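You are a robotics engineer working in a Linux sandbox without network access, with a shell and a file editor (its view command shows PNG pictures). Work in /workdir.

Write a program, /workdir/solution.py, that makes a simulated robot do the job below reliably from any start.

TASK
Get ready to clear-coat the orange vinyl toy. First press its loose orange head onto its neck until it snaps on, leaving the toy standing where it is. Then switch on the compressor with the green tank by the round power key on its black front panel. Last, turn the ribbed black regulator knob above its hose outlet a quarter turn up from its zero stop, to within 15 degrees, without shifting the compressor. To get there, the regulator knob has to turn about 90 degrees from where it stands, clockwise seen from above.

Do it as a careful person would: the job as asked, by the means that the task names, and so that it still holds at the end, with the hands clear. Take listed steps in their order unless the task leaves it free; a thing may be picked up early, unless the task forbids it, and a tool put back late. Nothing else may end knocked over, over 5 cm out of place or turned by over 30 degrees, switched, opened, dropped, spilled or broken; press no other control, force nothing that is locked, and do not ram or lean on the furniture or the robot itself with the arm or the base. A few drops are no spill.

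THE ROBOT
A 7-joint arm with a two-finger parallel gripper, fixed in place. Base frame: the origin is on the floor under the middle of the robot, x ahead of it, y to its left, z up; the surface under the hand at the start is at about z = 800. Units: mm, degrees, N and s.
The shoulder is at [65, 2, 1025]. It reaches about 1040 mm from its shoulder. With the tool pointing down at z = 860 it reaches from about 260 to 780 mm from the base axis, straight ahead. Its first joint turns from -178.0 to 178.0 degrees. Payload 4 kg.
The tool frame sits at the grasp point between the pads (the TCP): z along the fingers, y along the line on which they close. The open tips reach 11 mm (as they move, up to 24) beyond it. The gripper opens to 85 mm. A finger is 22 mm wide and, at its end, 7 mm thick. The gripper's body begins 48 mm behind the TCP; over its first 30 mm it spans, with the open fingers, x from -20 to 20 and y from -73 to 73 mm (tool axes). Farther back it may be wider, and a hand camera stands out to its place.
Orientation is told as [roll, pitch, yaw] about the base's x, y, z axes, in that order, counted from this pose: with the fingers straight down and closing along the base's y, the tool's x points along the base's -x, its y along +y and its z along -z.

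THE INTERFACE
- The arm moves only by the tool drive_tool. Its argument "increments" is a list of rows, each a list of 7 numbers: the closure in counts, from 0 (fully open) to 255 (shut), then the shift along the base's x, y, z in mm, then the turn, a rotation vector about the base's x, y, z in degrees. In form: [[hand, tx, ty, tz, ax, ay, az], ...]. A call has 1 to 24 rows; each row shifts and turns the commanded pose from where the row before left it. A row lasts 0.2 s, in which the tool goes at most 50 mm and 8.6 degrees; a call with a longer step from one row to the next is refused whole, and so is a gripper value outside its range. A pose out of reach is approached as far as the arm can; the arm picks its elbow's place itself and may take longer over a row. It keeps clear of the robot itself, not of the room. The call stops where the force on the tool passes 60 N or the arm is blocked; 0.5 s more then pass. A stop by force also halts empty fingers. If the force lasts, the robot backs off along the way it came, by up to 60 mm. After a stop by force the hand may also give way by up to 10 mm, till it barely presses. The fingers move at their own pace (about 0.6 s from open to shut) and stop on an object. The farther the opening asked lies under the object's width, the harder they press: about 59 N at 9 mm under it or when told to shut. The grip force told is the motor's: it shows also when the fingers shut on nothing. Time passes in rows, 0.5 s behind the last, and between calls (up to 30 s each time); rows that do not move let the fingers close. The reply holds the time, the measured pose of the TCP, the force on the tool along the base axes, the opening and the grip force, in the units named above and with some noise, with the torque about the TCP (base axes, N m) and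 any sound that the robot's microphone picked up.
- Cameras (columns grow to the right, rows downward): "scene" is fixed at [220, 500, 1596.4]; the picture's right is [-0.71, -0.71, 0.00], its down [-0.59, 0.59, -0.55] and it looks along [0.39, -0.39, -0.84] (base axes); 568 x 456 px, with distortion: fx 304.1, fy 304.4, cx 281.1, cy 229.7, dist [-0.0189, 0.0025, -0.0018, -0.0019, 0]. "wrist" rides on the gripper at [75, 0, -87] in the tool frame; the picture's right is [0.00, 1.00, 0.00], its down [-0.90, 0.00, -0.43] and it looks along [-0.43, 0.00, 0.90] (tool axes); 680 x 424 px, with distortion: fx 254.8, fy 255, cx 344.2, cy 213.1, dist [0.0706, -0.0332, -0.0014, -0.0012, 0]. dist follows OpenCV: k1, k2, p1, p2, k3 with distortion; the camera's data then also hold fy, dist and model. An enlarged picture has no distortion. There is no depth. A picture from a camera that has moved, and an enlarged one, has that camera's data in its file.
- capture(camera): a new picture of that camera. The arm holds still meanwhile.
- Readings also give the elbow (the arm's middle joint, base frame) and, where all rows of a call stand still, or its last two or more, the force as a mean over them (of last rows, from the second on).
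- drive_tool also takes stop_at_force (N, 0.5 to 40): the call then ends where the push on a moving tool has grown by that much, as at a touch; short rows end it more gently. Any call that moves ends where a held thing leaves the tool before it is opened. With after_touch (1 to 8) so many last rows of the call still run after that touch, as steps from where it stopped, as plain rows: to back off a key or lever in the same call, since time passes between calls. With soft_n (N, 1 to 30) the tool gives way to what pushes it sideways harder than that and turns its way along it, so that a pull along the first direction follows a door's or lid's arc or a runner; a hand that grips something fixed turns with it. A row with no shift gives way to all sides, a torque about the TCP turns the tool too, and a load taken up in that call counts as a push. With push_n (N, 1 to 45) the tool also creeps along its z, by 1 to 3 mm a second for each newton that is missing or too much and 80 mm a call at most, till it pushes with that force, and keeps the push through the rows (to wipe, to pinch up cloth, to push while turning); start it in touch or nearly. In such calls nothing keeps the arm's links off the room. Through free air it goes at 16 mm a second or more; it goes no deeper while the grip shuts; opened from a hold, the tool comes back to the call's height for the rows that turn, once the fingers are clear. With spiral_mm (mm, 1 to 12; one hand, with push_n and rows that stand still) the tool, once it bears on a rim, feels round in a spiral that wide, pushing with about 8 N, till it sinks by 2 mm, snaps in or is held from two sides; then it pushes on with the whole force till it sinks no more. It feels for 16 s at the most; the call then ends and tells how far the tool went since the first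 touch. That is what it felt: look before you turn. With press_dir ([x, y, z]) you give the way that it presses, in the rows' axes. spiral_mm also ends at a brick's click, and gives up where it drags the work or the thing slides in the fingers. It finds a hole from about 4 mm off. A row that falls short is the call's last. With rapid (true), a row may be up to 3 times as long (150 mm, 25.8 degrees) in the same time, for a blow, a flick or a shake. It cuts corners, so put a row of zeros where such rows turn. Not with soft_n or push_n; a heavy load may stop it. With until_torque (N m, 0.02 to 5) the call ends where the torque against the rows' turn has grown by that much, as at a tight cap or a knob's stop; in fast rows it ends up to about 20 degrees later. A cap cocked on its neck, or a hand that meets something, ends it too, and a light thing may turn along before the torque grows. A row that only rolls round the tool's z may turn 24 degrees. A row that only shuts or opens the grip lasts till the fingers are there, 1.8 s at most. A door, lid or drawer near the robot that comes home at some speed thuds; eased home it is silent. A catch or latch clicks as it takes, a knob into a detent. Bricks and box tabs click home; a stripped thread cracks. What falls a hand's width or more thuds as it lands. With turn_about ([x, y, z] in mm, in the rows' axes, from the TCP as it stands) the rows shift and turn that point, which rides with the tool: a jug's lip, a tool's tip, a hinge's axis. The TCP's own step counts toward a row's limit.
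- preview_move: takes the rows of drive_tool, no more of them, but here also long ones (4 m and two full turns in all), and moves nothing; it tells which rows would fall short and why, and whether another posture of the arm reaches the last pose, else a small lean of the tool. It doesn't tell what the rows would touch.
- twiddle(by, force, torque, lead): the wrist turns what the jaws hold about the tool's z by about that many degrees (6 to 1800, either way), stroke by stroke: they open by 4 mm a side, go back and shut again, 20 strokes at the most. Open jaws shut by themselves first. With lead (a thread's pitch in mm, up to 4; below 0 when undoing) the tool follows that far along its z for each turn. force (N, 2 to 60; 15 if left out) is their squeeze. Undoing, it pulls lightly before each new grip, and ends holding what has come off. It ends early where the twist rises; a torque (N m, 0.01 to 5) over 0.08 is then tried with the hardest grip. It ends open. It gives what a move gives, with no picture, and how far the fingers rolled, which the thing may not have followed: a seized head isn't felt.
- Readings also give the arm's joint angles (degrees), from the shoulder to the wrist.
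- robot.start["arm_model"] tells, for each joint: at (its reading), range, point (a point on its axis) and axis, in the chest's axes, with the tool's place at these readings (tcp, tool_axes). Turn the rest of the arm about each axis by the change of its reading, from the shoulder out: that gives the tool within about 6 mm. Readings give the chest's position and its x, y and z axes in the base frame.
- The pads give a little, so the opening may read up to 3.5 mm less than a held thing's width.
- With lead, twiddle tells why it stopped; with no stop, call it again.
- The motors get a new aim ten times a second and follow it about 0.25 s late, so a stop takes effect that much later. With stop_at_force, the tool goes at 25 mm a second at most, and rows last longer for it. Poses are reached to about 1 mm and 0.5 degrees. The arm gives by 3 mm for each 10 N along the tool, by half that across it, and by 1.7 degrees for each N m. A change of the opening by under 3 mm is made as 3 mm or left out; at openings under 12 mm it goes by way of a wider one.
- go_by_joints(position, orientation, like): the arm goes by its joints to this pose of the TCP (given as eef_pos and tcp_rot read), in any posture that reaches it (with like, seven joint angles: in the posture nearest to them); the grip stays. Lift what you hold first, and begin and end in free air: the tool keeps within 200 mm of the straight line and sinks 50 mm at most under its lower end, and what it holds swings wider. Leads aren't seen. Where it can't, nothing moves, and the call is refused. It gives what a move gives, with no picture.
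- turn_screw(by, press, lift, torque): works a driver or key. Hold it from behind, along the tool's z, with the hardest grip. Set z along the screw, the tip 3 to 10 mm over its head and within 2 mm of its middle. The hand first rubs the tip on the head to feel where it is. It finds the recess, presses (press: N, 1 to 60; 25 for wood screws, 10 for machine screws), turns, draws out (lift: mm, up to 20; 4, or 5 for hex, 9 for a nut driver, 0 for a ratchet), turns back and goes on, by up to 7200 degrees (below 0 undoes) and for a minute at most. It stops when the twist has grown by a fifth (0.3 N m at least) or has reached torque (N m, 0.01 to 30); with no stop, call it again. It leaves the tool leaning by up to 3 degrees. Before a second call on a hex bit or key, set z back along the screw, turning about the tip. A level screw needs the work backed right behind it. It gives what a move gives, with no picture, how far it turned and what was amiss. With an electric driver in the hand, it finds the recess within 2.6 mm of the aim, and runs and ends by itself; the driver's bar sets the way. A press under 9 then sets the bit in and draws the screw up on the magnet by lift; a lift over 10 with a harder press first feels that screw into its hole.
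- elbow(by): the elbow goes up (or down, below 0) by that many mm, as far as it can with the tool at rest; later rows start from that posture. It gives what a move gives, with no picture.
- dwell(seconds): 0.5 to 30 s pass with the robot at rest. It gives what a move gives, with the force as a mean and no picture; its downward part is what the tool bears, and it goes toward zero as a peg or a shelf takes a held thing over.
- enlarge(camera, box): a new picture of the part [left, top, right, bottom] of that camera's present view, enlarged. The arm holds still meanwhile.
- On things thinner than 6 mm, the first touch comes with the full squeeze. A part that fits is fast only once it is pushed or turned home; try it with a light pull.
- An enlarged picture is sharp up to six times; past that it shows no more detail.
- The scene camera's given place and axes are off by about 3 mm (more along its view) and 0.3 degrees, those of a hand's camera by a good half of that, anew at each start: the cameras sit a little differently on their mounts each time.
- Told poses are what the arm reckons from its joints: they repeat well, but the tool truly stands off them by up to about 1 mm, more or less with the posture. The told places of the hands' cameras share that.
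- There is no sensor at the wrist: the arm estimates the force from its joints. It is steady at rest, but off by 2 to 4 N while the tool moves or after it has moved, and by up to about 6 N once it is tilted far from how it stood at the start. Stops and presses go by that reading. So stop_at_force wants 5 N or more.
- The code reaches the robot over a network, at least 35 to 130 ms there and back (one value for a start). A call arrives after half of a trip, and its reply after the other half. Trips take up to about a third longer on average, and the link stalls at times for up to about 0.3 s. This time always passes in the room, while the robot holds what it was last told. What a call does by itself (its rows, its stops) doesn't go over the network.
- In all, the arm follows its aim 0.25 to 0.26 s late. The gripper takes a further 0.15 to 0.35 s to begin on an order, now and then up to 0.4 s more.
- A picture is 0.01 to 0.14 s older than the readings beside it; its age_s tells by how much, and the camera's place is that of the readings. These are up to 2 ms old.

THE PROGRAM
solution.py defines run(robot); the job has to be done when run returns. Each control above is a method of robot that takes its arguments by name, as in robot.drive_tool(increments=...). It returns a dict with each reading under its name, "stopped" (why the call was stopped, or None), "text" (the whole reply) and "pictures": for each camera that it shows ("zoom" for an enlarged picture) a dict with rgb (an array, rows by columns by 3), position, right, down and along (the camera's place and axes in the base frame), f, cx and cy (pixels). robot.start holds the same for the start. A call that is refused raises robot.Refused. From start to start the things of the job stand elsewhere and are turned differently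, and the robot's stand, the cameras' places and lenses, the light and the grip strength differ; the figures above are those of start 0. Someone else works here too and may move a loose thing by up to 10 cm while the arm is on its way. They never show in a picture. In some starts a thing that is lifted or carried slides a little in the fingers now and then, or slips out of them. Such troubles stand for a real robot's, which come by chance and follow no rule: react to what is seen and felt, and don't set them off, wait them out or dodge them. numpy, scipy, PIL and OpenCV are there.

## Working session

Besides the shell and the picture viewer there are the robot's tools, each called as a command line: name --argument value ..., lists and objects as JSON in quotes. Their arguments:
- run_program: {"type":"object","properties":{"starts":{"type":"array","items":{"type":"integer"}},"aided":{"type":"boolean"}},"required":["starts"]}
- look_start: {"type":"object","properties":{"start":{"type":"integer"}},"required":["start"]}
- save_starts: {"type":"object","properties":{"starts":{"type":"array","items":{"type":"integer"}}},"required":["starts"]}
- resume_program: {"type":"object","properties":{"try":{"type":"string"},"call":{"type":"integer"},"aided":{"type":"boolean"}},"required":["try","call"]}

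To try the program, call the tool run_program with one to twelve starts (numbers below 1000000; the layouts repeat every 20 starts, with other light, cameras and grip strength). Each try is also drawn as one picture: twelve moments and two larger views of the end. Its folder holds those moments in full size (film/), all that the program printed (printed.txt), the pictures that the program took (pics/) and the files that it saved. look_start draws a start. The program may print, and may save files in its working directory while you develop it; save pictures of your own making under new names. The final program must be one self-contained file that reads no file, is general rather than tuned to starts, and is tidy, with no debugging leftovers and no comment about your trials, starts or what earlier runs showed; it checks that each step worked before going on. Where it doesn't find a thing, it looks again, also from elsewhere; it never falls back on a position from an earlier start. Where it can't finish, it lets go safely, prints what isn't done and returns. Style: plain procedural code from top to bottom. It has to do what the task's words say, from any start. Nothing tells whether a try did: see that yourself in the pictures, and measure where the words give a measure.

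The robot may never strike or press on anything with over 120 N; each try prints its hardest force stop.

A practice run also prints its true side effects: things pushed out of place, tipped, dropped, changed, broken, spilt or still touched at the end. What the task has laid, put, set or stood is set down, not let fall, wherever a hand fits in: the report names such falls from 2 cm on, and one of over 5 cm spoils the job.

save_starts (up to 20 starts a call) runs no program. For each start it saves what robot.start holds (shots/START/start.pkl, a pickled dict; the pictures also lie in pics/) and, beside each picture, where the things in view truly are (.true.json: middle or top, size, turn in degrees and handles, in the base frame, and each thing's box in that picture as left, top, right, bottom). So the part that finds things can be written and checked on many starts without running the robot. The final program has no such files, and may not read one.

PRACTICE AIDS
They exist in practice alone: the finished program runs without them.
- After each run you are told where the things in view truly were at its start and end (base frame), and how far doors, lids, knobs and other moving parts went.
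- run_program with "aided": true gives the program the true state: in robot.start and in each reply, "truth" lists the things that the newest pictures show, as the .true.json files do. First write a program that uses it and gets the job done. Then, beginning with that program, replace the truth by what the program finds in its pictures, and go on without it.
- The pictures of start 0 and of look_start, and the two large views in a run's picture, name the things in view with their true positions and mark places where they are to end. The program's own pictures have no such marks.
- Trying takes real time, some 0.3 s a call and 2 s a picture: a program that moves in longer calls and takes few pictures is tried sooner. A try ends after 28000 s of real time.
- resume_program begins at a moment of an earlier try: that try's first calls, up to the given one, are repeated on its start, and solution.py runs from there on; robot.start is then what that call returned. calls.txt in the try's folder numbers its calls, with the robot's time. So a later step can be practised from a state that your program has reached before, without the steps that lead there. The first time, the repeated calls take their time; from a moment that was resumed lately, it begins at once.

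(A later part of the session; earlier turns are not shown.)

View /workdir/m_scene0.png

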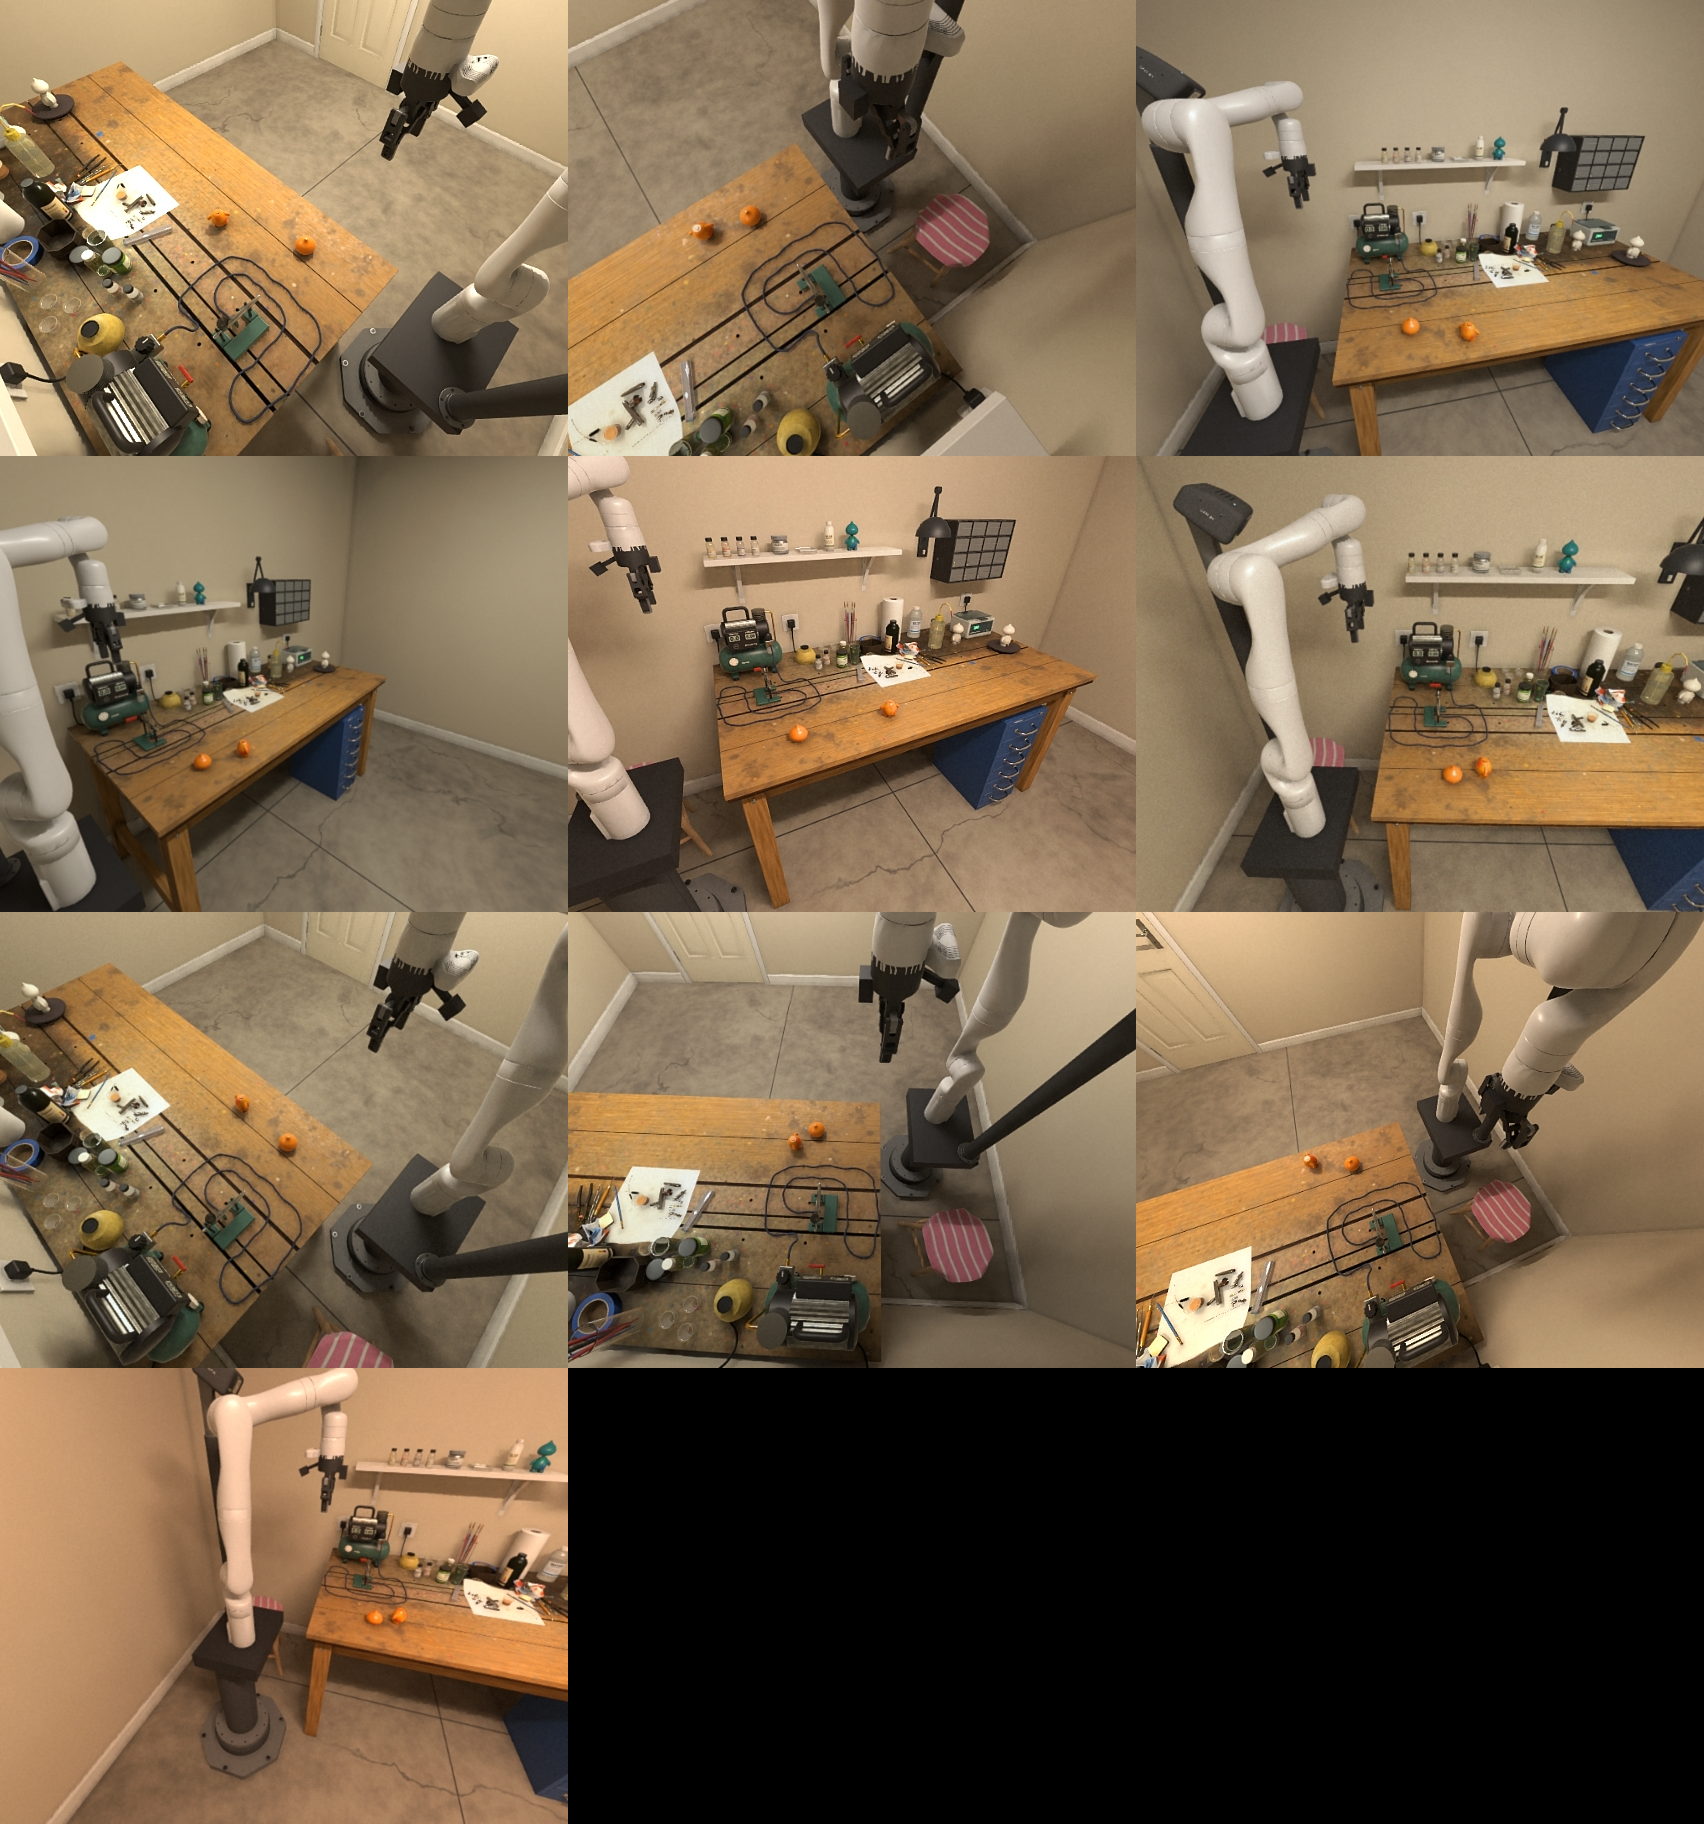

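View /workdir/m_scene1.png

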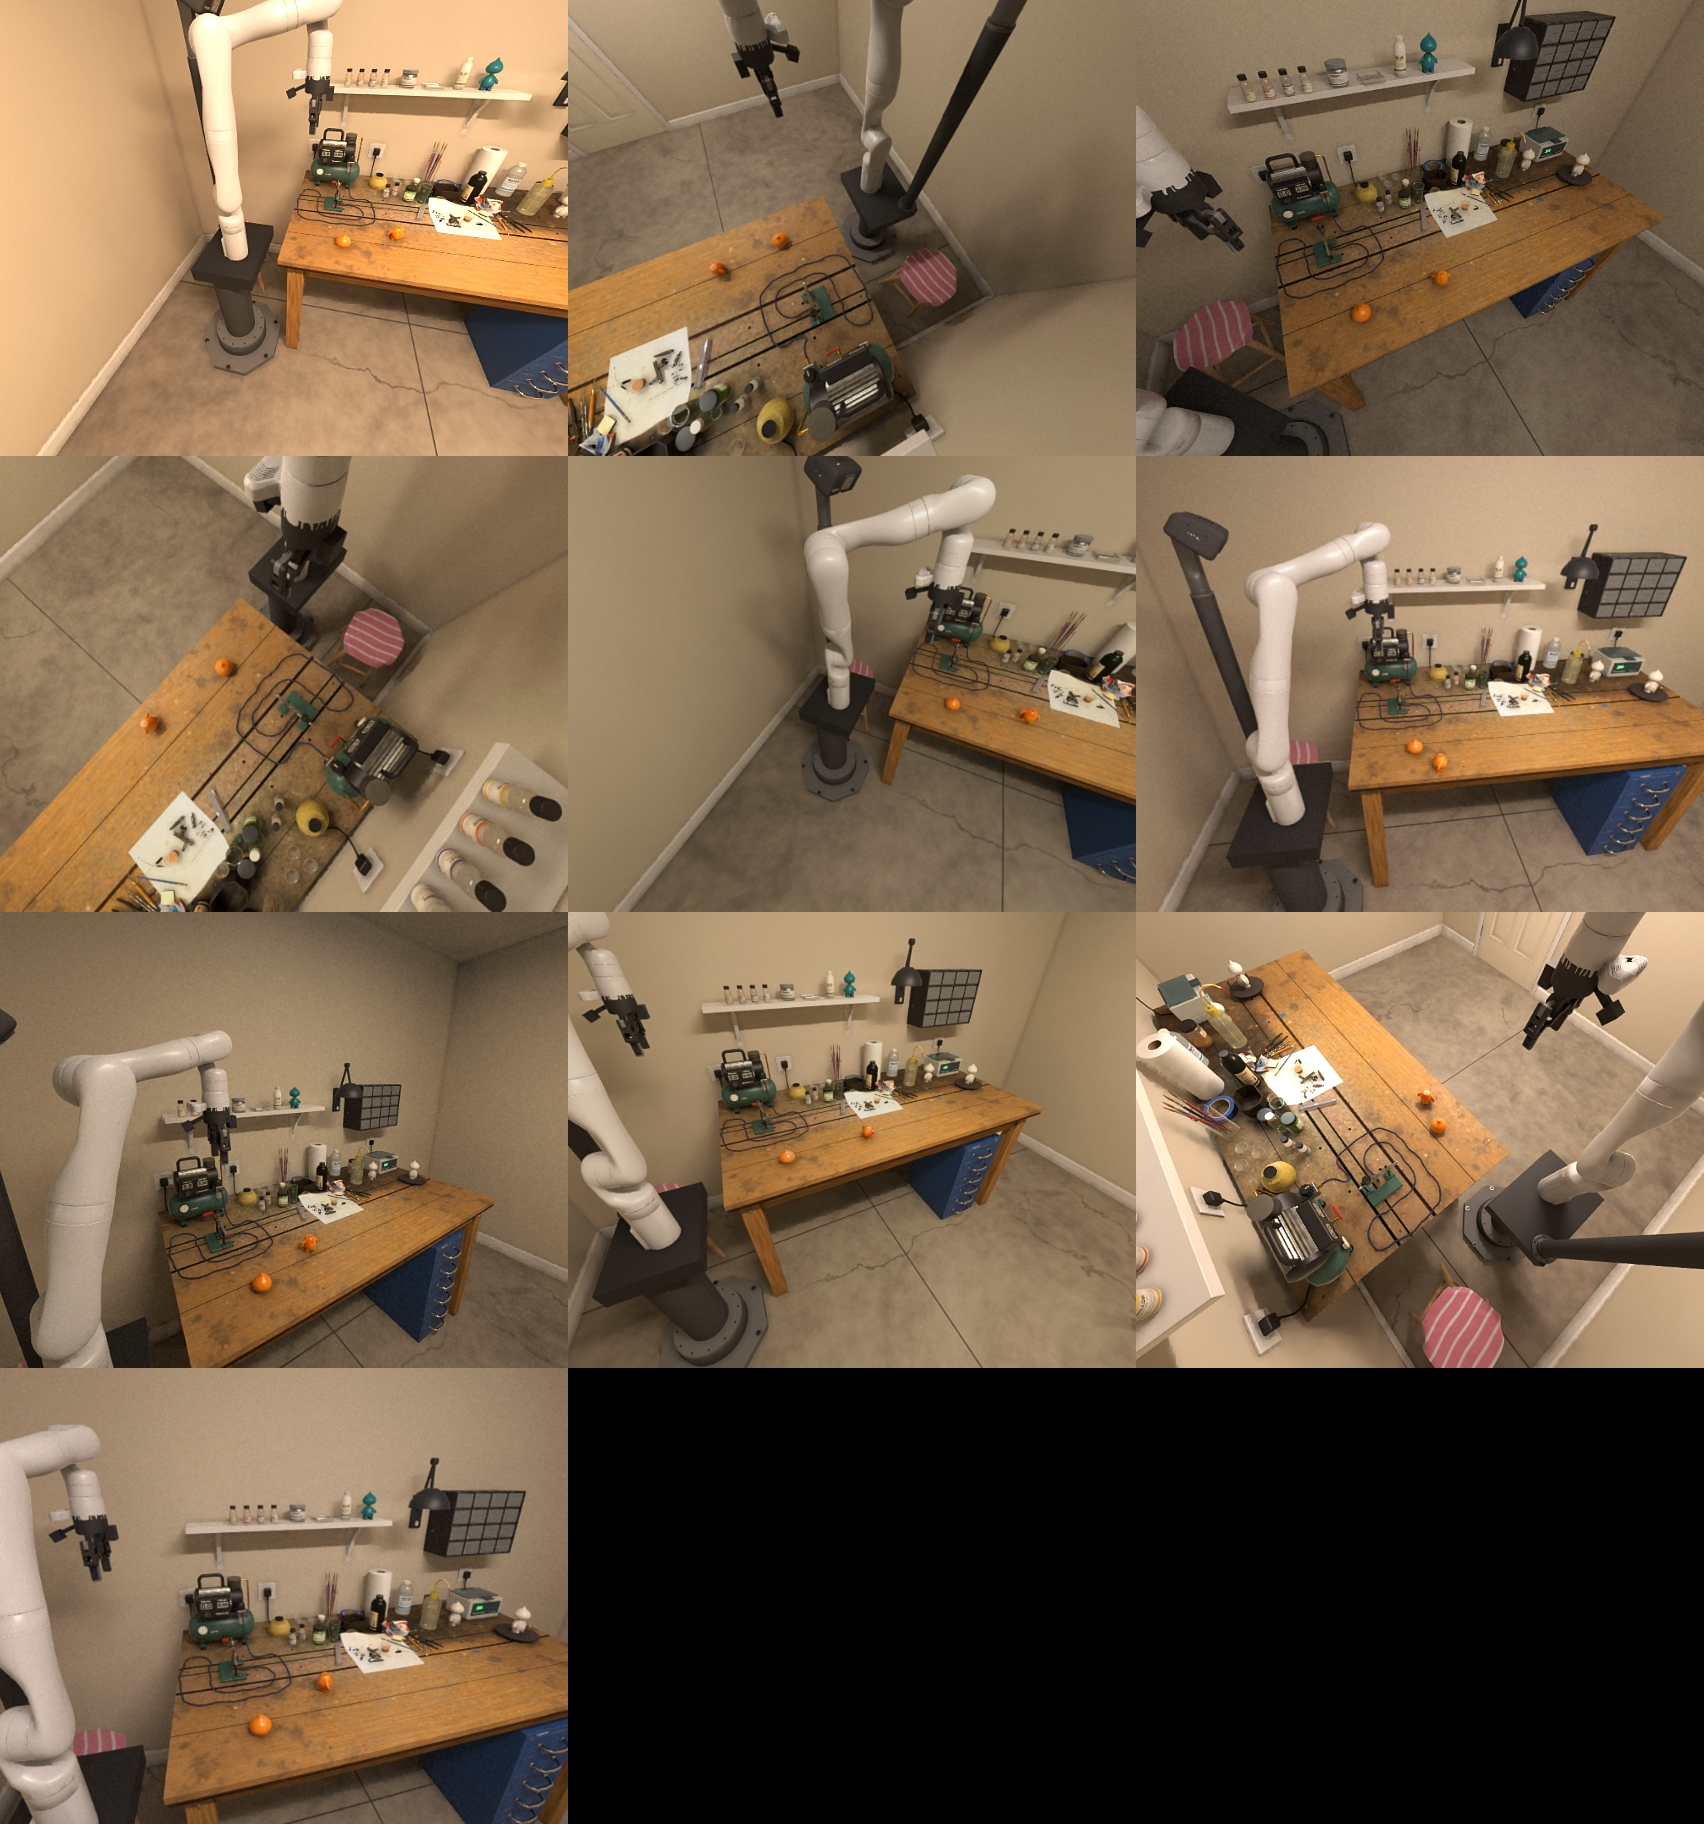

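```bash
mkdir -p /workdir/dev; cd /workdir; cat > dev/base.py <<'EOF'
import numpy as np, cv2, pickle
from scipy.spatial.transform import Rotation as Rot
DOWN = np.diag([-1.0, 1.0, -1.0])
S = {}
def rpy2R(rpy): return Rot.from_euler('xyz', rpy, degrees=True).as_matrix() @ DOWN
def R2rpy(R): return Rot.from_matrix(R @ DOWN).as_euler('xyz', degrees=True)
def ori(yaw, tilt=0.0, spin=0.0):
    return Rot.from_euler('ZYZ', [yaw, -tilt, spin], degrees=True).as_matrix() @ DOWN
def note(r, show=True):
    S['r'] = r; S['p'] = np.array(r['eef_pos']); S['R'] = rpy2R(r['tcp_rot'])
    if show: print('  ', ' | '.join(l for l in r['text'].split('\n') if not l.startswith('chest')), '| STOP', r['stopped'])
    return r
def rows_to(p, R, g, step=45.0, turn=8.0):
    d = np.asarray(p, float) - S['p']; w = Rot.from_matrix(R @ S['R'].T).as_rotvec(degrees=True)
    n = int(max(1, np.ceil(np.linalg.norm(d) / step), np.ceil(np.linalg.norm(w) / turn)))
    return [[int(g)] + list(map(float, d / n)) + list(map(float, w / n)) for _ in range(n)]
def move(robot, p, R=None, g=None, step=45.0, **kw):
    if R is None: R = S['R']
    if g is None: g = S.get('g', 0)
    S['g'] = g
    rows = rows_to(p, R, g, step)
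    for i in range(0, len(rows), 24):
        r = note(robot.drive_tool(increments=rows[i:i+24], **kw))
        if r['stopped']: break
    return r
CAM = np.array([75., 0, -87]); ALONG = np.array([-0.4312, 0, 0.9023])
def view_pose(target, R, dist):
    return np.asarray(target, float) - R @ (CAM + ALONG * dist)
def project(pic, P):
    P = np.atleast_2d(np.asarray(P, float)) - pic['position']
    c = np.stack([P @ pic['right'], P @ pic['down'], P @ pic['along']], 1)
    K = np.array([[pic['f'], 0, pic['cx']], [0, pic.get('fy', pic['f']), pic['cy']], [0, 0, 1]], float)
    return cv2.projectPoints(c, np.zeros(3), np.zeros(3), K, np.array(pic.get('dist', np.zeros(5)), float))[0][:, 0]
def zoom(robot, cam, pic, P, half):
    u, v = project(pic, P)[0]
    h, w = pic['rgb'].shape[:2]
    r = half * pic['f'] / ((np.asarray(P) - pic['position']) @ pic['along'])
    box = [int(max(0, u - r * w / h)), int(max(0, v - r)), int(min(w, u + r * w / h)), int(min(h, v + r))]
    z = robot.enlarge(camera=cam, box=box)
    q = z['pictures']['zoom']
    print('zoom', box, q['rgb'].shape, {k: v for k, v in q.items() if k != 'rgb'})
    return q
def truth(r): return {t['name']: t for t in r['truth']}
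EOF
cat dev/base.py > solution.py; cat >> solution.py <<'EOF'
def run(robot):
    note(robot.start)
    print(robot.start['truth'])
    toy=np.array([740,251,840.]); head=np.array([490,130,828.]); key=np.array([369,584,965.]); knob=np.array([500,591,984.])
    sc=robot.start['pictures']['scene']
    zoom(robot,'scene',sc,toy,90)
    for P,yaw,tilt,d,half in [(head,15,0,220,50),(head,15,40,220,50),(toy,20,0,220,50),(toy,20,40,220,50),((key+knob)/2,80,25,330,170),(key+[30,0,0],90,45,200,60),(knob,90,10,200,40)]:
        R=ori(yaw,tilt)
        p=view_pose(P,R,d)
        print(P,p)
        if P is toy and tilt==0: move(robot,S['p']+[0,0,60])
        if half==170: move(robot,[500,200,1100])
        r=move(robot,p,R)
        print(r['pictures'].keys())
        pic=robot.capture(camera='wrist')['pictures']['wrist']
        zoom(robot,'wrist',pic,P,half)
EOF
```

```text
(no output)
```

run_program --starts '[0]' --aided true

```text
start 0: the program ran to its end; ended at 26 s after 24 calls; force stops 0; side effects: none; picture: runs/002_start0/film.png
truly, at the start (base frame, mm): orange vinyl toy middle [740.0, 251.0, 831.0], turned 60.0 degrees; compressor power key middle [369.0, 586.0, 965.0], slid to -0.0 (shut 0.0, open 2.0); regulator knob middle [500.0, 591.0, 984.0], turned to 0.0 degrees (shut 0.0, open 280.0); orange toy head middle [490.0, 130.0, 828.0], turned 0.0 degrees
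truly, at the end (base frame, mm): orange vinyl toy middle [740.0, 251.0, 831.0], turned 60.0 degrees; compressor power key middle [369.0, 586.0, 965.0], slid to -0.0 (shut 0.0, open 2.0); regulator knob middle [500.0, 591.0, 984.0], turned to 0.0 degrees (shut 0.0, open 280.0); compressor middle [425.0, 641.0, 952.0], turned 0.0 degrees; spray trigger middle [450.0, 425.0, 897.0], slid to -0.0 (shut 0.0, open 3.0); whole airbrush middle [450.0, 414.0, 877.0], turned 0.0 degrees; drain lever middle [442.0, 578.0, 850.0], turned to -0.0 degrees (shut 0.0, open 90.0); airbrush stand middle [440.0, 425.0, 846.0], turned 0.0 degrees; air hose middle [452.0, 395.0, 813.0]; blue paint bottle cap middle [705.0, 565.0, 865.0], turned 0.0 degrees; mixer pad middle [675.0, 680.0, 868.0], slid to -0.0 (shut 0.0, open 3.0); blue paint bottle middle [705.0, 565.0, 834.0], turned 0.0 degrees; paint mixer middle [675.0, 680.0, 830.0], turned 0.0 degrees; paint mixer plug middle [650.0, 818.0, 950.0], turned 0.0 degrees; red paint bottle cap middle [755.0, 595.0, 865.0], turned 0.0 degrees; red paint bottle middle [755.0, 595.0, 834.0], turned 0.0 degrees
truly, parts that move: compressor power key slides from 0 (shut) to 2 (open) mm: -0 at the start, -0 to -0 on the way, -0 at the end; regulator knob turns from 0 (shut) to 280 (open) degrees: 0 at the start, 0 to 0 on the way, 0 at the end; spray trigger slides from 0 (shut) to 3 (open) mm: -0 at the start, -0 to -0 on the way, -0 at the end; drain lever turns from 0 (shut) to 90 (open) degrees: -0 at the start, -0 to -0 on the way, -0 at the end; mixer pad slides from 0 (shut) to 3 (open) mm: -0 at the start, -0 to -0 on the way, -0 at the end

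   t: 18.8 | eef_pos: [500.4, 199.9, 1099.0] | tcp_rot: [-0.5, -40.1, 20.4] | ft_force: [-0.1, 2.4, -0.3] | ft_torque: [-0.06, -0.03, -0.05] | gripper_width: 85.2 | gripper_force: 0.1 | joint angles: [-55.5, 7.8, -89.2, 110.1, 28.6, 32.8, 150.2] | elbow: [78.9, -49.1, 1443.0] | joints allow a turn about the tool's z of: [340.0, -60.0] | STOP None
   t: 21.7 | eef_pos: [409.5, 439.0, 1137.4] | tcp_rot: [0.2, -24.9, 79.7] | ft_force: [-0.4, 0.2, -0.1] | ft_torque: [0.06, -0.04, 0.22] | gripper_width: 85.2 | gripper_force: 0.1 | joint angles: [5.0, 47.2, -96.9, 70.3, 52.0, 83.3, 175.2] | elbow: [364.2, 13.9, 1315.8] | joints allow a turn about the tool's z of: [360.0, 0.0] | STOP None
dict_keys([])
zoom [136, 83, 555, 344] (423, 680, 3) {'position': array([ 391.2,  335. , 1184.7]), 'right': array([-0.9841,  0.1781,  0.0016]), 'down': array([0.1147, 0.6267, 0.7707]), 'along': array([ 0.1363,  0.7586, -0.6372]), 'f': 420.1, 'cx': 336.9, 'cy': 210.6, 'age_s': 0.037}
[399. 584. 965.] [ 399.          509.96592001 1023.13831955]
   t: 23.1 | eef_pos: [397.7, 511.1, 1024.3] | tcp_rot: [-0.3, -44.9, 90.5] | ft_force: [-0.6, -0.1, 0.7] | ft_torque: [0.0, 0.05, 0.27] | gripper_width: 85.2 | gripper_force: 0.1 | joint angles: [0.2, 68.8, -102.6, 94.5, 75.2, 55.8, 169.5] | elbow: [450.0, -11.1, 1183.1] | joints allow a turn about the tool's z of: [360.0, 0.0] | STOP None
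dict_keys([])
zoom [221, 136, 466, 288] (423, 680, 3) {'position': array([ 399.3,  395.1, 1032.6]), 'right': array([-1.    , -0.0031, -0.0053]), 'down': array([-0.0059,  0.3357,  0.9419]), 'along': array([-0.0012,  0.9419, -0.3357]), 'f': 714.7, 'cx': 341.2, 'cy': 214.4, 'age_s': 0.053}
[500. 591. 984.] [ 500.          563.70160217 1074.08832708]
   t: 25.7 | eef_pos: [432.7, 527.5, 1039.5] | tcp_rot: [0.1, -33.5, 89.7] | ft_force: [-1.6, -0.2, 0.4] | ft_torque: [0.05, -0.09, 0.08] | gripper_width: 85.2 | gripper_force: 0.0 | joint angles: [17.2, 79.2, -124.5, 74.6, 90.9, 92.5, 175.1] | elbow: [459.0, 107.0, 1108.1] | out of reach, approached as far as the arm can: row 2 (row 2: joint 7 at its end (1 is at the shoulder); short by 9.0 mm and 2.0 degrees) | joints allow a turn about the tool's z of: [350.0, 0.0] | STOP None
dict_keys([])
zoom [172, 181, 340, 286] (423, 680, 3) {'position': array([ 432.8,  415.8, 1070.8]), 'right': array([-1.e+00,  4.e-03,  6.e-04]), 'down': array([0.0026, 0.5149, 0.8573]), 'along': array([ 0.0031,  0.8573, -0.5149]), 'f': 1031.8, 'cx': 688.0, 'cy': 129.4, 'age_s': 0.025}
```

```bash
cd /workdir; ls runs/002_start0 runs/002_start0/pics; cut -c1-420 runs/002_start0/printed.txt | head -22; cat > dev/mont.py <<'EOF'
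import sys
from PIL import Image
def mont(files,out,cols=2,scale=1.0):
    ims=[Image.open(f).convert('RGB') if isinstance(f,str) else Image.fromarray(f) for f in files]
    ims=[i.resize((int(i.width*scale),int(i.height*scale)),Image.LANCZOS) for i in ims]
    w=max(i.width for i in ims);h=max(i.height for i in ims)
    M=Image.new('RGB',(w*cols,h*((len(ims)+cols-1)//cols)))
    for k,i in enumerate(ims): M.paste(i,(k%cols*w,k//cols*h))
    M.save(out)
if __name__=='__main__': mont(sys.argv[4:],sys.argv[1],int(sys.argv[2]),float(sys.argv[3]))
EOF
python3 dev/mont.py m.png 2 1 runs/002_start0/pics/*zoom*.png
```

```text
runs/002_start0:
calls.txt
film
film.png
pics
printed.txt
solution.py

runs/002_start0/pics:
000_scene.json
000_scene.png
000_wrist.json
000_wrist.png
001_zoom.json
001_zoom.png
003_wrist.json
003_wrist.png
004_zoom.json
004_zoom.png
006_wrist.json
006_wrist.png
007_zoom.json
007_zoom.png
012_wrist.json
012_wrist.png
013_zoom.json
013_zoom.png
015_wrist.json
015_wrist.png
016_zoom.json
016_zoom.png
020_wrist.json
020_wrist.png
021_zoom.json
021_zoom.png
023_wrist.json
023_wrist.png
024_zoom.json
024_zoom.png
027_wrist.json
027_wrist.png
028_zoom.json
028_zoom.png
   t: 0.0 | eef_pos: [374.7, 30.3, 1215.6] | tcp_rot: [0.0, -0.1, 0.1] | ft_force: [0.0, 0.0, 0.0] | ft_torque: [0.0, 0.0, 0.0] | gripper_width: 85.2 | gripper_force: 0.2 | joint angles: [109.6, -17.4, 77.9, 75.3, 17.9, 107.5, 153.5] | elbow: [110.1, -109.3, 1427.8] | STOP None
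[{'name': 'orange vinyl toy', 'centre': [740.0, 251.0, 831.0], 'size': [77.0, 49.0, 62.0], 'yaw': 60.0, 'tilt': 0, 'foot_top_z': [800.0, 862.0]}, {'name': 'compressor power key', 'centre': [369.0, 586.0, 965.0], 'handles': [[369.0, 584.0, 965.0]], 'moves': 'slides', 'axis': [0.0, 1.0, 0.0], 'now': -0.0, 'shut_open': [0.0, 2.0]}, {'name': 'regulator knob', 'centre': [500.0, 591.0, 984.0], 'handles': [[500.0, 591.0, 98
zoom [182, 187, 255, 246] (453, 568, 3) {'position': array([ 220. ,  500. , 1596.4]), 'right': array([-0.7054, -0.7088,  0.    ]), 'down': array([-0.5923,  0.5895, -0.5492]), 'along': array([ 0.3893, -0.3874, -0.8357]), 'f': 2334.1, 'cx': 764.1, 'cy': 327.3, 'age_s': 0.106}
[490. 130. 828.] [470.81284939 124.85881849 939.506     ]
   t: 2.1 | eef_pos: [470.4, 124.9, 939.6] | tcp_rot: [-0.2, 0.1, 15.0] | ft_force: [-0.1, 1.4, 0.9] | ft_torque: [-0.21, -0.02, 0.0] | gripper_width: 85.2 | gripper_force: 0.1 | joint angles: [151.4, -39.1, 109.6, 100.4, 39.4, 69.8, 142.2] | elbow: [296.0, -113.1, 1355.0] | joints allow a turn about the tool's z of: [340.0, -60.0] | STOP None
dict_keys([])
zoom [252, 155, 438, 271] (423, 680, 3) {'position': array([ 398.3,  104.7, 1026. ]), 'right': array([-2.573e-01,  9.663e-01, -3.000e-04]), 'down': array([0.8716, 0.2322, 0.4317]), 'along': array([ 0.4172,  0.1108, -0.902 ]), 'f': 934.4, 'cx': 336.6, 'cy': 211.8, 'age_s': 0.041}
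[490. 130. 828.] [406.06937002 107.51085548 900.6502186 ]
   t: 4.4 | eef_pos: [419.9, 111.5, 909.2] | tcp_rot: [0.0, -31.8, 15.1] | ft_force: [-0.2, 0.4, 0.6] | ft_torque: [0.05, 0.0, 0.07] | gripper_width: 85.2 | gripper_force: 0.1 | joint angles: [138.4, -13.4, 115.4, 143.5, 97.6, 14.2, 82.5] | elbow: [138.1, -50.0, 1435.0] | out of reach, approached as far as the arm can: row 5 (row 5: joint 4 at its end (1 is at the shoulder); short by 3.0 mm and 2.0 degrees) | joints 
dict_keys([])
zoom [250, 155, 439, 273] (423, 680, 3) {'position': array([314.4,  81.8, 943.2]), 'right': array([-2.604e-01,  9.655e-01,  1.000e-04]), 'down': array([0.5211, 0.1405, 0.8418]), 'along': array([ 0.8128,  0.2193, -0.5397]), 'f': 918.5, 'cx': 338.5, 'cy': 208.2, 'age_s': 0.033}
[740. 251. 840.] [721.33394578 244.20611187 951.506     ]
   t: 6.3 | eef_pos: [420.2, 110.6, 968.9] | tcp_rot: [0.1, -31.7, 15.1] | ft_force: [0.1, 2.4, -0.1] | ft_torque: [-0.17, 0.05, 0.0] | gripper_width: 85.2 | gripper_force: 0.0 | joint angles: [103.7, -17.3, 72.1, 136.5, 57.2, 27.7, 120.2] | elbow: [98.1, -114.1, 1427.9] | joints allow a turn about the tool's z of: [340.0, -70.0] | STOP None
   t: 13.5 | eef_pos: [713.7, 241.3, 951.3] | tcp_rot: [0.0, -0.8, 19.5] | ft_force: [-0.1, 0.0, 0.2] | ft_torque: [0.08, -0.02, 0.05] | gripper_width: 85.2 | gripper_force: 0.0 | joint angles: [17.3, 68.5, -42.0, 10.4, 39.9, 102.8, 175.1] | elbow: [433.8, 109.1, 1183.1] | out of reach, approached as far as the arm can: row 8 (row 8: joint 7 at its end (1 is at the shoulder); short by 8.0 mm and 1.0 degrees) | joints
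dict_keys([])
zoom [254, 162, 437, 276] (423, 680, 3) {'position': array([ 642.3,  214.9, 1037.2]), 'right': array([-3.343e-01,  9.425e-01, -1.000e-04]), 'down': array([0.8445, 0.2995, 0.444 ]), 'along': array([ 0.4185,  0.1483, -0.8961]), 'f': 950.1, 'cx': 334.7, 'cy': 189.6, 'age_s': 0.05}
[740. 251. 840.] [658.3488095  221.28139707 912.6502186 ]
   t: 16.5 | eef_pos: [658.0, 221.6, 913.7] | tcp_rot: [-0.4, -40.2, 20.4] | ft_force: [-0.3, 1.3, -1.6] | ft_torque: [0.11, -0.04, 0.16] | gripper_width: 85.2 | gripper_force: 0.1 | joint angles: [-0.7, 36.6, -31.6, 104.1, 85.7, 17.5, 102.7] | elbow: [308.0, -9.0, 1364.9] | joints allow a turn about the tool's z of: [360.0, -70.0] | STOP None
dict_keys([])
zoom [252, 154, 437, 270] (423, 680, 3) {'position': array([551.7, 181.8, 931.4]), 'right': array([-0.3439,  0.939 , -0.0058]), 'down': array([0.3848, 0.1465, 0.9113]), 'along': array([ 0.8565,  0.3112, -0.4118]), 'f': 934.4, 'cx': 338.2, 'cy': 215.4, 'age_s': 0.055}
[434.5 587.5 974.5] [ 408.44209554  439.71828017 1137.07200435]
   t: 18.8 | eef_pos: [500.4, 199.9, 1099.0] | tcp_rot: [-0.5, -40.1, 20.4] | ft_force: [-0.1, 2.4, -0.3] | ft_torque: [-0.06, -0.03, -0.05] | gripper_width: 85.2 | gripper_force: 0.1 | joint angles: [-55.5, 7.8, -89.2, 110.1, 28.6, 32.8, 150.2] | elbow: [78.9, -49.1, 1443.0] | joints allow a turn about the tool's z of: [340.0, -60.0] | STOP None
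```

View /workdir/m.png

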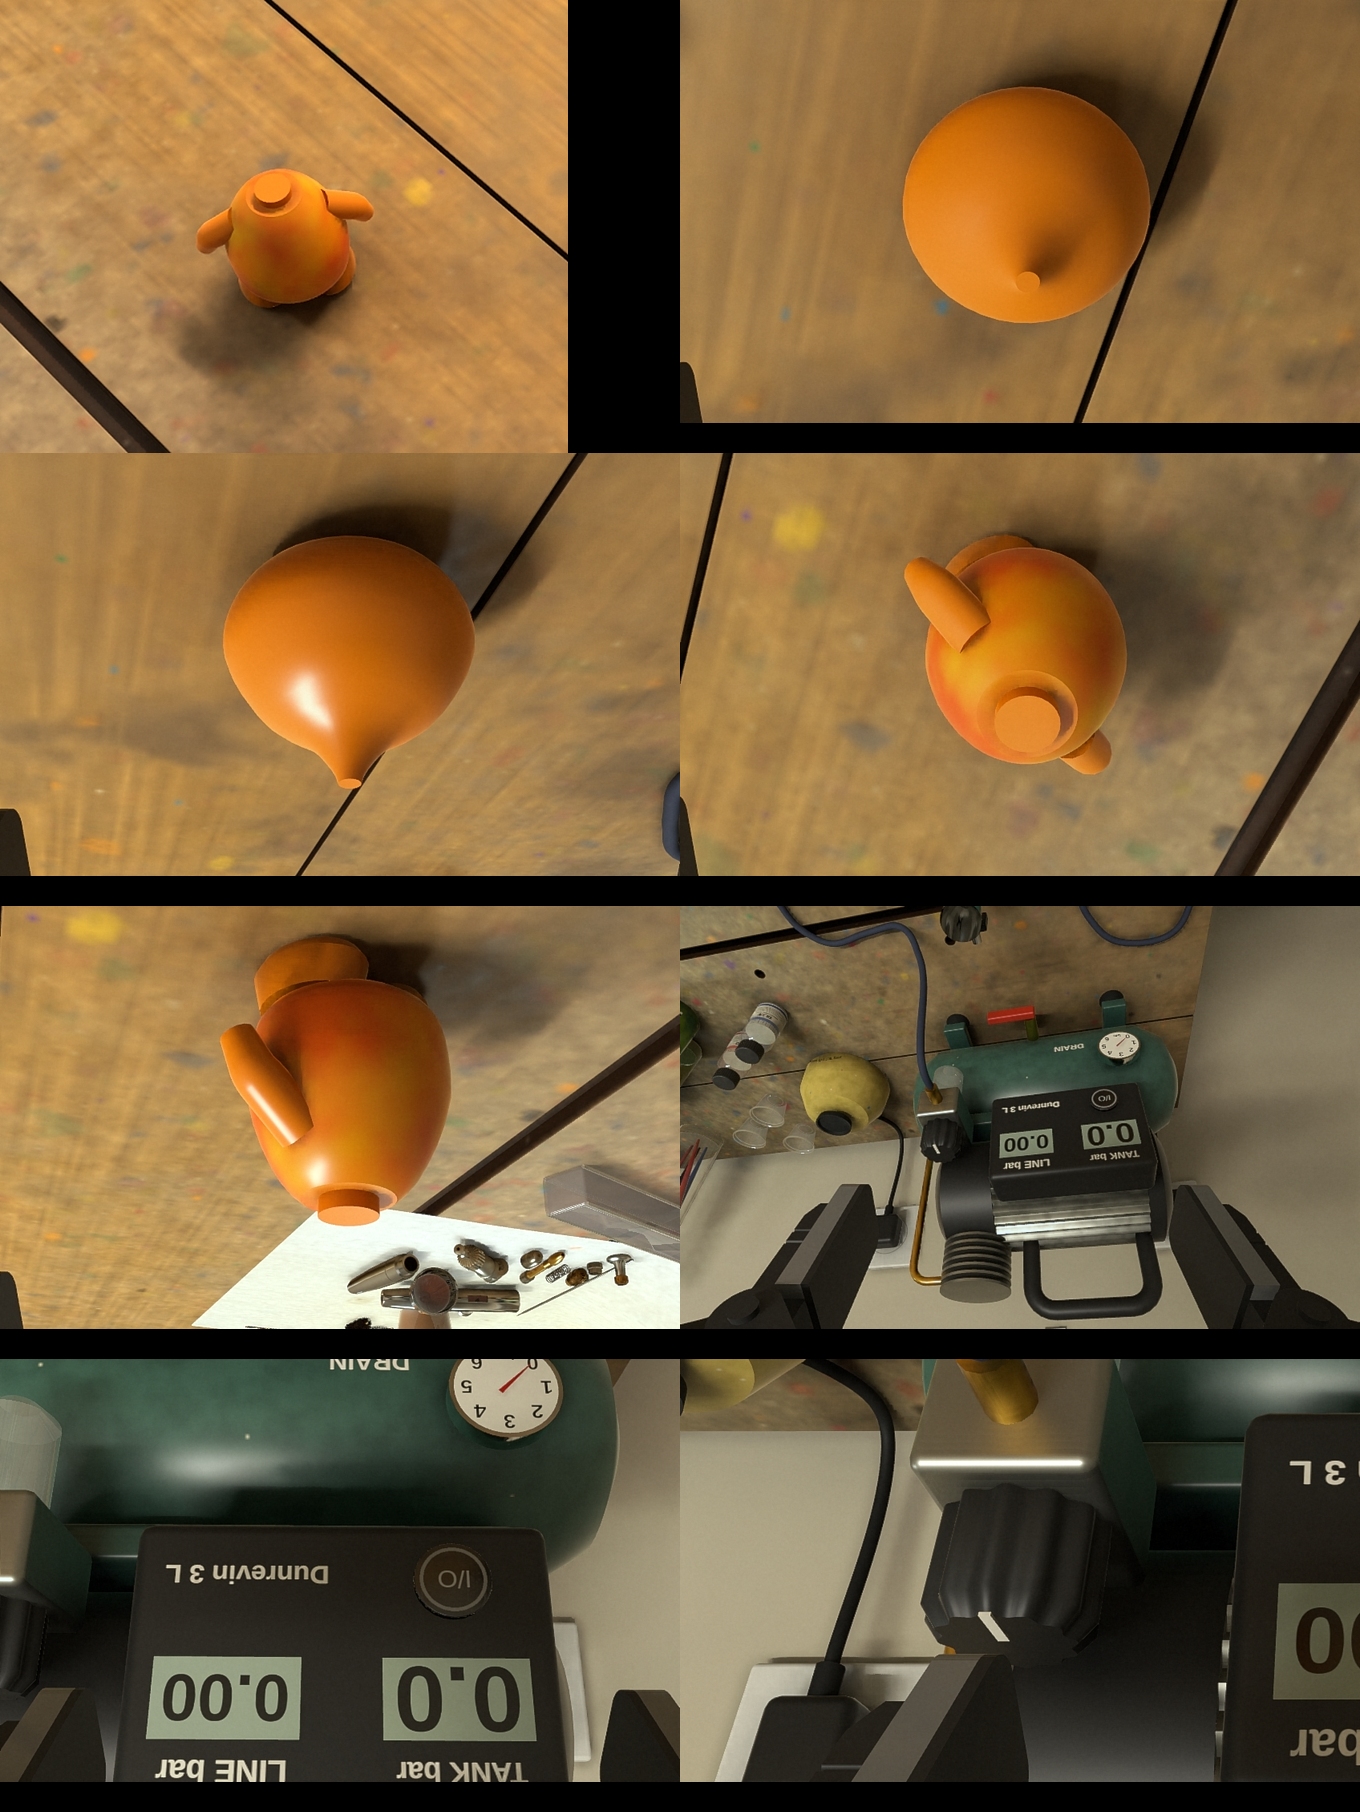

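```bash
cd /workdir; cat >> dev/base.py <<'EOF'
from scipy.optimize import least_squares
def fk(start, q):
    m = start['arm_model']; A = np.eye(3); b = np.zeros(3); pts = []
    for at, pt, ax, a in zip(m['at'], m['point'], m['axis'], q):
        pt = np.array(pt); T = Rot.from_rotvec(np.array(ax) * (a - at), degrees=True).as_matrix()
        pts.append(A @ pt + b)
        b = b + A @ (pt - T @ pt); A = A @ T
    o = np.array(start['chest position'])
    return A @ m['tcp'] + b + o, A @ np.array(m['tool_axes']).T, np.array(pts) + o
def ik(start, p, R, q0=None, j3=0):
    lo, hi = np.array(start['arm_model']['range']).T
    az = np.degrees(np.arctan2(p[1], p[0] - 60))
    if q0 is None: q0 = [az, 30, 0, 80, 0, 50, 0]
    q0 = np.array(q0, float)
    def res(q):
        a, B, _ = fk(start, q)
        return np.r_[a - p, 5 * Rot.from_matrix(B @ R.T).as_rotvec(degrees=True), 0.05 * (q[2] - j3), 0.002 * (q - q0)]
    s = least_squares(res, np.clip(q0, lo + 4, hi - 4), bounds=(lo + 3, hi - 3))
    return s.x, np.linalg.norm(s.fun[:6])
EOF
cat > t.py <<'EOF'
import sys; sys.path.insert(0,'dev')
from base import *
np.set_printoptions(precision=0,suppress=True)
st=pickle.load(open('shots/0/start.pkl','rb'))
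print(fk(st,[17.2, 79.2, -124.5, 74.6, 90.9, 92.5, 175.1])[0], R2rpy(fk(st,[17.2, 79.2, -124.5, 74.6, 90.9, 92.5, 175.1])[1]))
for P in ([490,80,828],[540,180,828],[620,95,885],[740,251,885],[874,70,885],[874,70,960]):
    az=np.degrees(np.arctan2(P[1],P[0]-60))
    for t in (0,15,25,35):
        q,e=ik(st,P,ori(az,t,180)); print(P,t,q,round(e,1))
for P in ([500,541,985],[550,641,985]):
    for t in (35,50,65):
      for az in (135,105,90,75,60,45):
        q,e=ik(st,P,ori(az,t,180)); print(P,t,az,q,round(e,1))
for P in ([369,510,965],[419,610,965]):
    for t in (50,65,80):
      for az in (90,75):
        q,e=ik(st,P,ori(az,t,180)); print(P,t,az,q,round(e,1))
EOF
python3 t.py
```

```text
[ 432.  528. 1040.] [  0. -34.  90.]
[490, 80, 828] 0 [ 10.  33.  -0. 106.  -0.  41.   0.] 0.0
[490, 80, 828] 15 [ 10.  28.  -0. 121.  -0.  16.   0.] 0.0
[490, 80, 828] 25 [   8.   27.   -3.  131.  155.    4. -154.] 0.0
[490, 80, 828] 35 [ 10.  29.  -0. 141.   0. -25.  -0.] 0.0
[540, 180, 828] 0 [20. 41.  0. 90. -0. 49.  0.] 0.0
[540, 180, 828] 15 [ 20.  34.  -0. 107.  -0.  24.   0.] 0.0
[540, 180, 828] 25 [ 20.  32.  -0. 118.  -1.   5.   1.] 0.0
[540, 180, 828] 35 [  17.   33.   -4.  127.  172.   16. -171.] 0.0
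[620, 95, 885] 0 [ 9. 43.  0. 73. -0. 64.  0.] 0.0
[620, 95, 885] 15 [ 9. 34. -0. 93. -0. 38.  0.] 0.0
[620, 95, 885] 25 [  9.  31.  -0. 104.  -0.  20.   0.] 0.0
[620, 95, 885] 35 [  9.  29.  -0. 115.  -2.   1.   2.] 0.0
[740, 251, 885] 0 [ 21.  74.  16.   5. -15. 100.   1.] 6.7
[740, 251, 885] 15 [20. 54.  0. 51. -0. 59.  0.] 0.0
[740, 251, 885] 25 [20. 48.  0. 69. -0. 38.  0.] 0.0
[740, 251, 885] 35 [20. 44. -0. 82. -0. 18.  0.] 0.0
[874, 70, 885] 0 [  8.  77.  82.   5. -82.  93.   2.] 67.7
[874, 70, 885] 15 [  6.  76.  30.   5. -30.  83.   1.] 12.9
[874, 70, 885] 25 [ 5. 63.  0. 36. -0. 56.  0.] 0.0
[874, 70, 885] 35 [ 5. 56.  0. 57. -0. 32.  0.] 0.0
[874, 70, 960] 0 [  8.  71.  87.   5. -85.  96.   2.] 80.8
[874, 70, 960] 15 [  7.  70.  53.   5. -53.  88.   2.] 25.9
[874, 70, 960] 25 [ 5. 62.  0. 24. -0. 69.  0.] 0.0
[874, 70, 960] 35 [ 5. 52.  0. 50. -0. 42.  0.] 0.0
[500, 541, 985] 35 135 [ 36.  70.  -0.   8. -36. 105.  90.] 0.0
[500, 541, 985] 35 105 [ 37.  47.  -0.  58. -36.  66.  80.] 0.0
[500, 541, 985] 35 90 [ 39.  41.  -0.  69. -34.  52.  68.] 0.0
[500, 541, 985] 35 75 [ 43.  37.  -0.  77. -28.  40.  50.] 0.0
[500, 541, 985] 35 60 [ 48.  34.  -0.  81. -14.  31.  22.] 0.0
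[500, 541, 985] 35 45 [ 53.  34.   0.  81.   9.  30. -14.] 0.0
[500, 541, 985] 50 135 [ 31.  72.  -0.  13. -50. 104.  95.] 0.0
[500, 541, 985] 50 105 [ 32.  46.  -0.  68. -56.  62. 100.] 0.0
[500, 541, 985] 50 90 [ 34.  39.  -0.  82. -63.  45.  98.] 0.0
[500, 541, 985] 50 75 [ 39.  34.  -0.  92. -72.  28.  95.] 0.0
[500, 541, 985] 50 60 [ 46.  32.  -0.  98. -82.  11.  91.] 0.0
[500, 541, 985] 50 45 [ 54.  31.   0.  98.  82.   7. -88.] 0.0
[500, 541, 985] 65 135 [ 28.  77.  -0.  14. -64. 105.  98.] 0.0
[500, 541, 985] 65 105 [ 28.  50.  -0.  75. -75.  66. 119.] 0.0
[500, 541, 985] 65 90 [ 30.  43.  -0.  91. -91.  51. 128.] 0.0
[500, 541, 985] 65 75 [ 36.  38.  -0. 103.  64. -39. -39.] 0.0
[500, 541, 985] 65 60 [ 45.  35.  -0. 110.  27. -31. -17.] 0.0
[500, 541, 985] 65 45 [ 55.  34.   0. 110. -17. -31.  11.] 0.0
[550, 641, 985] 35 135 [  42.   73.   81.    5. -116.   98.   87.] 65.5
[550, 641, 985] 35 105 [ 42.  71.  14.   5. -45.  87.  61.] 6.2
[550, 641, 985] 35 90 [ 43.  59.  -0.  32. -27.  66.  53.] 0.0
[550, 641, 985] 35 75 [ 46.  53.  -0.  45. -20.  53.  37.] 0.0
[550, 641, 985] 35 60 [50. 50. -0. 51. -8. 45. 13.] 0.0
[550, 641, 985] 35 45 [ 55.  50.   0.  51.   8.  45. -13.] 0.0
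[550, 641, 985] 50 135 [  38.   77.   79.    5. -129.   98.   88.] 62.0
[550, 641, 985] 50 105 [ 37.  63.  -0.  33. -49.  70.  80.] 0.0
[550, 641, 985] 50 90 [ 39.  53.  -0.  55. -52.  49.  78.] 0.0
[550, 641, 985] 50 75 [ 44.  47.  -0.  67. -51.  31.  68.] 0.0
[550, 641, 985] 50 60 [ 49.  44.  -0.  73. -31.  15.  37.] 0.0
[550, 641, 985] 50 45 [ 56.  44.   0.  73.  31.  16. -37.] 0.0
[550, 641, 985] 65 135 [  35.   82.   78.    5. -143.   98.   90.] 60.4
[550, 641, 985] 65 105 [ 33.  63.  -0.  46. -70.  66. 100.] 0.0
[550, 641, 985] 65 90 [ 36.  53.  -0.  67. -83.  47. 110.] 0.0
[550, 641, 985] 65 75 [ 16.  59. -52.  79.  22.  -0.  27.] 0.1
[550, 641, 985] 65 60 [ 48.  45.  -0.  87.  33. -19. -27.] 0.0
[550, 641, 985] 65 45 [ 57.  45.   0.  87. -33. -19.  27.] 0.0
[369, 510, 965] 50 90 [ 41.  28.  -0. 109. -84.  35. 119.] 0.0
[369, 510, 965] 50 75 [ 48.  25.  -0. 116.  70. -21. -51.] 0.0
[369, 510, 965] 65 90 [  37.   34.    0.  118. -111.   51.  151.] 0.0
[369, 510, 965] 65 75 [ 45.  31.  -0. 127.  39. -46. -15.] 0.0
[369, 510, 965] 80 90 [  34.   45.    0.  122. -121.   73.  168.] 0.0
[369, 510, 965] 80 75 [ 43.  43.  -0. 132.  33. -76.  -3.] 0.0
[419, 610, 965] 50 90 [ 46.  39.  -0.  88. -71.  34.  99.] 0.0
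[419, 610, 965] 50 75 [ 52.  35.  -0.  95. -84.  18.  99.] 0.0
[419, 610, 965] 65 90 [  42.   42.    0.   97. -106.   44.  137.] 0.0
[419, 610, 965] 65 75 [ 50.  39.  -0. 106.  42. -35. -25.] 0.0
[419, 610, 965] 80 90 [  40.   50.    0.  102. -123.   63.  156.] 0.0
[419, 610, 965] 80 75 [ 48.  47.  -0. 112.  30. -61. -11.] 0.0
```

```bash
cd /workdir; cat >> dev/base.py <<'EOF'
def jump(robot, p, R, q0=None):
    q, e = ik(S['start'], p, R, q0)
    print('jump', np.round(p), np.round(q), round(e, 1))
    return note(robot.go_by_joints(position=[float(x) for x in p], orientation=[float(x) for x in R2rpy(R)], like=[float(x) for x in q]))
EOF
cat dev/base.py > solution.py; cat >> solution.py <<'EOF'
def run(robot):
    S['start']=robot.start
    note(robot.start)
    key=np.array([369,584,965.]); knob=np.array([500,591,984.])
    sc=robot.start['pictures']['scene']
    zoom(robot,'scene',sc,[430,620,1000],160)
    jump(robot,[450,150,1150],ori(20,0,180))
    jump(robot,[450,250,1250],ori(45,90,180),[20,0,0,110,0,-30,0])
    zoom(robot,'scene',sc,S['p']-S['R'][:,2]*90,130)
    jump(robot,[450,250,1250],ori(45,90,135),[20,0,0,110,0,-30,0])
    zoom(robot,'scene',sc,S['p']-S['R'][:,2]*90,130)
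    jump(robot,[450,250,1250],ori(45,90,225),[20,0,0,110,0,-30,0])
    zoom(robot,'scene',sc,S['p']-S['R'][:,2]*90,130)
    note(robot.drive_tool(increments=[[150,0,0,0,0,0,0]]))
    zoom(robot,'scene',sc,S['p']-S['R'][:,2]*90,130)
    note(robot.drive_tool(increments=[[0,0,0,0,0,0,0]]))
    C=np.array([440,600,1000.])
    for P,yaw,tilt,d,half in [(C,50,75,330,130),(C,90,95,330,130),(C,110,70,300,130),(C,80,35,280,130)]:
        R=ori(yaw,tilt,180)
        p=view_pose(P,R,d)
        jump(robot,p,R)
        pic=robot.capture(camera='wrist')['pictures']['wrist']
        zoom(robot,'wrist',pic,P,half)
        zoom(robot,'wrist',pic,knob,45)
        zoom(robot,'wrist',pic,[400,587,990],50)
EOF
```

```text
(no output)
```

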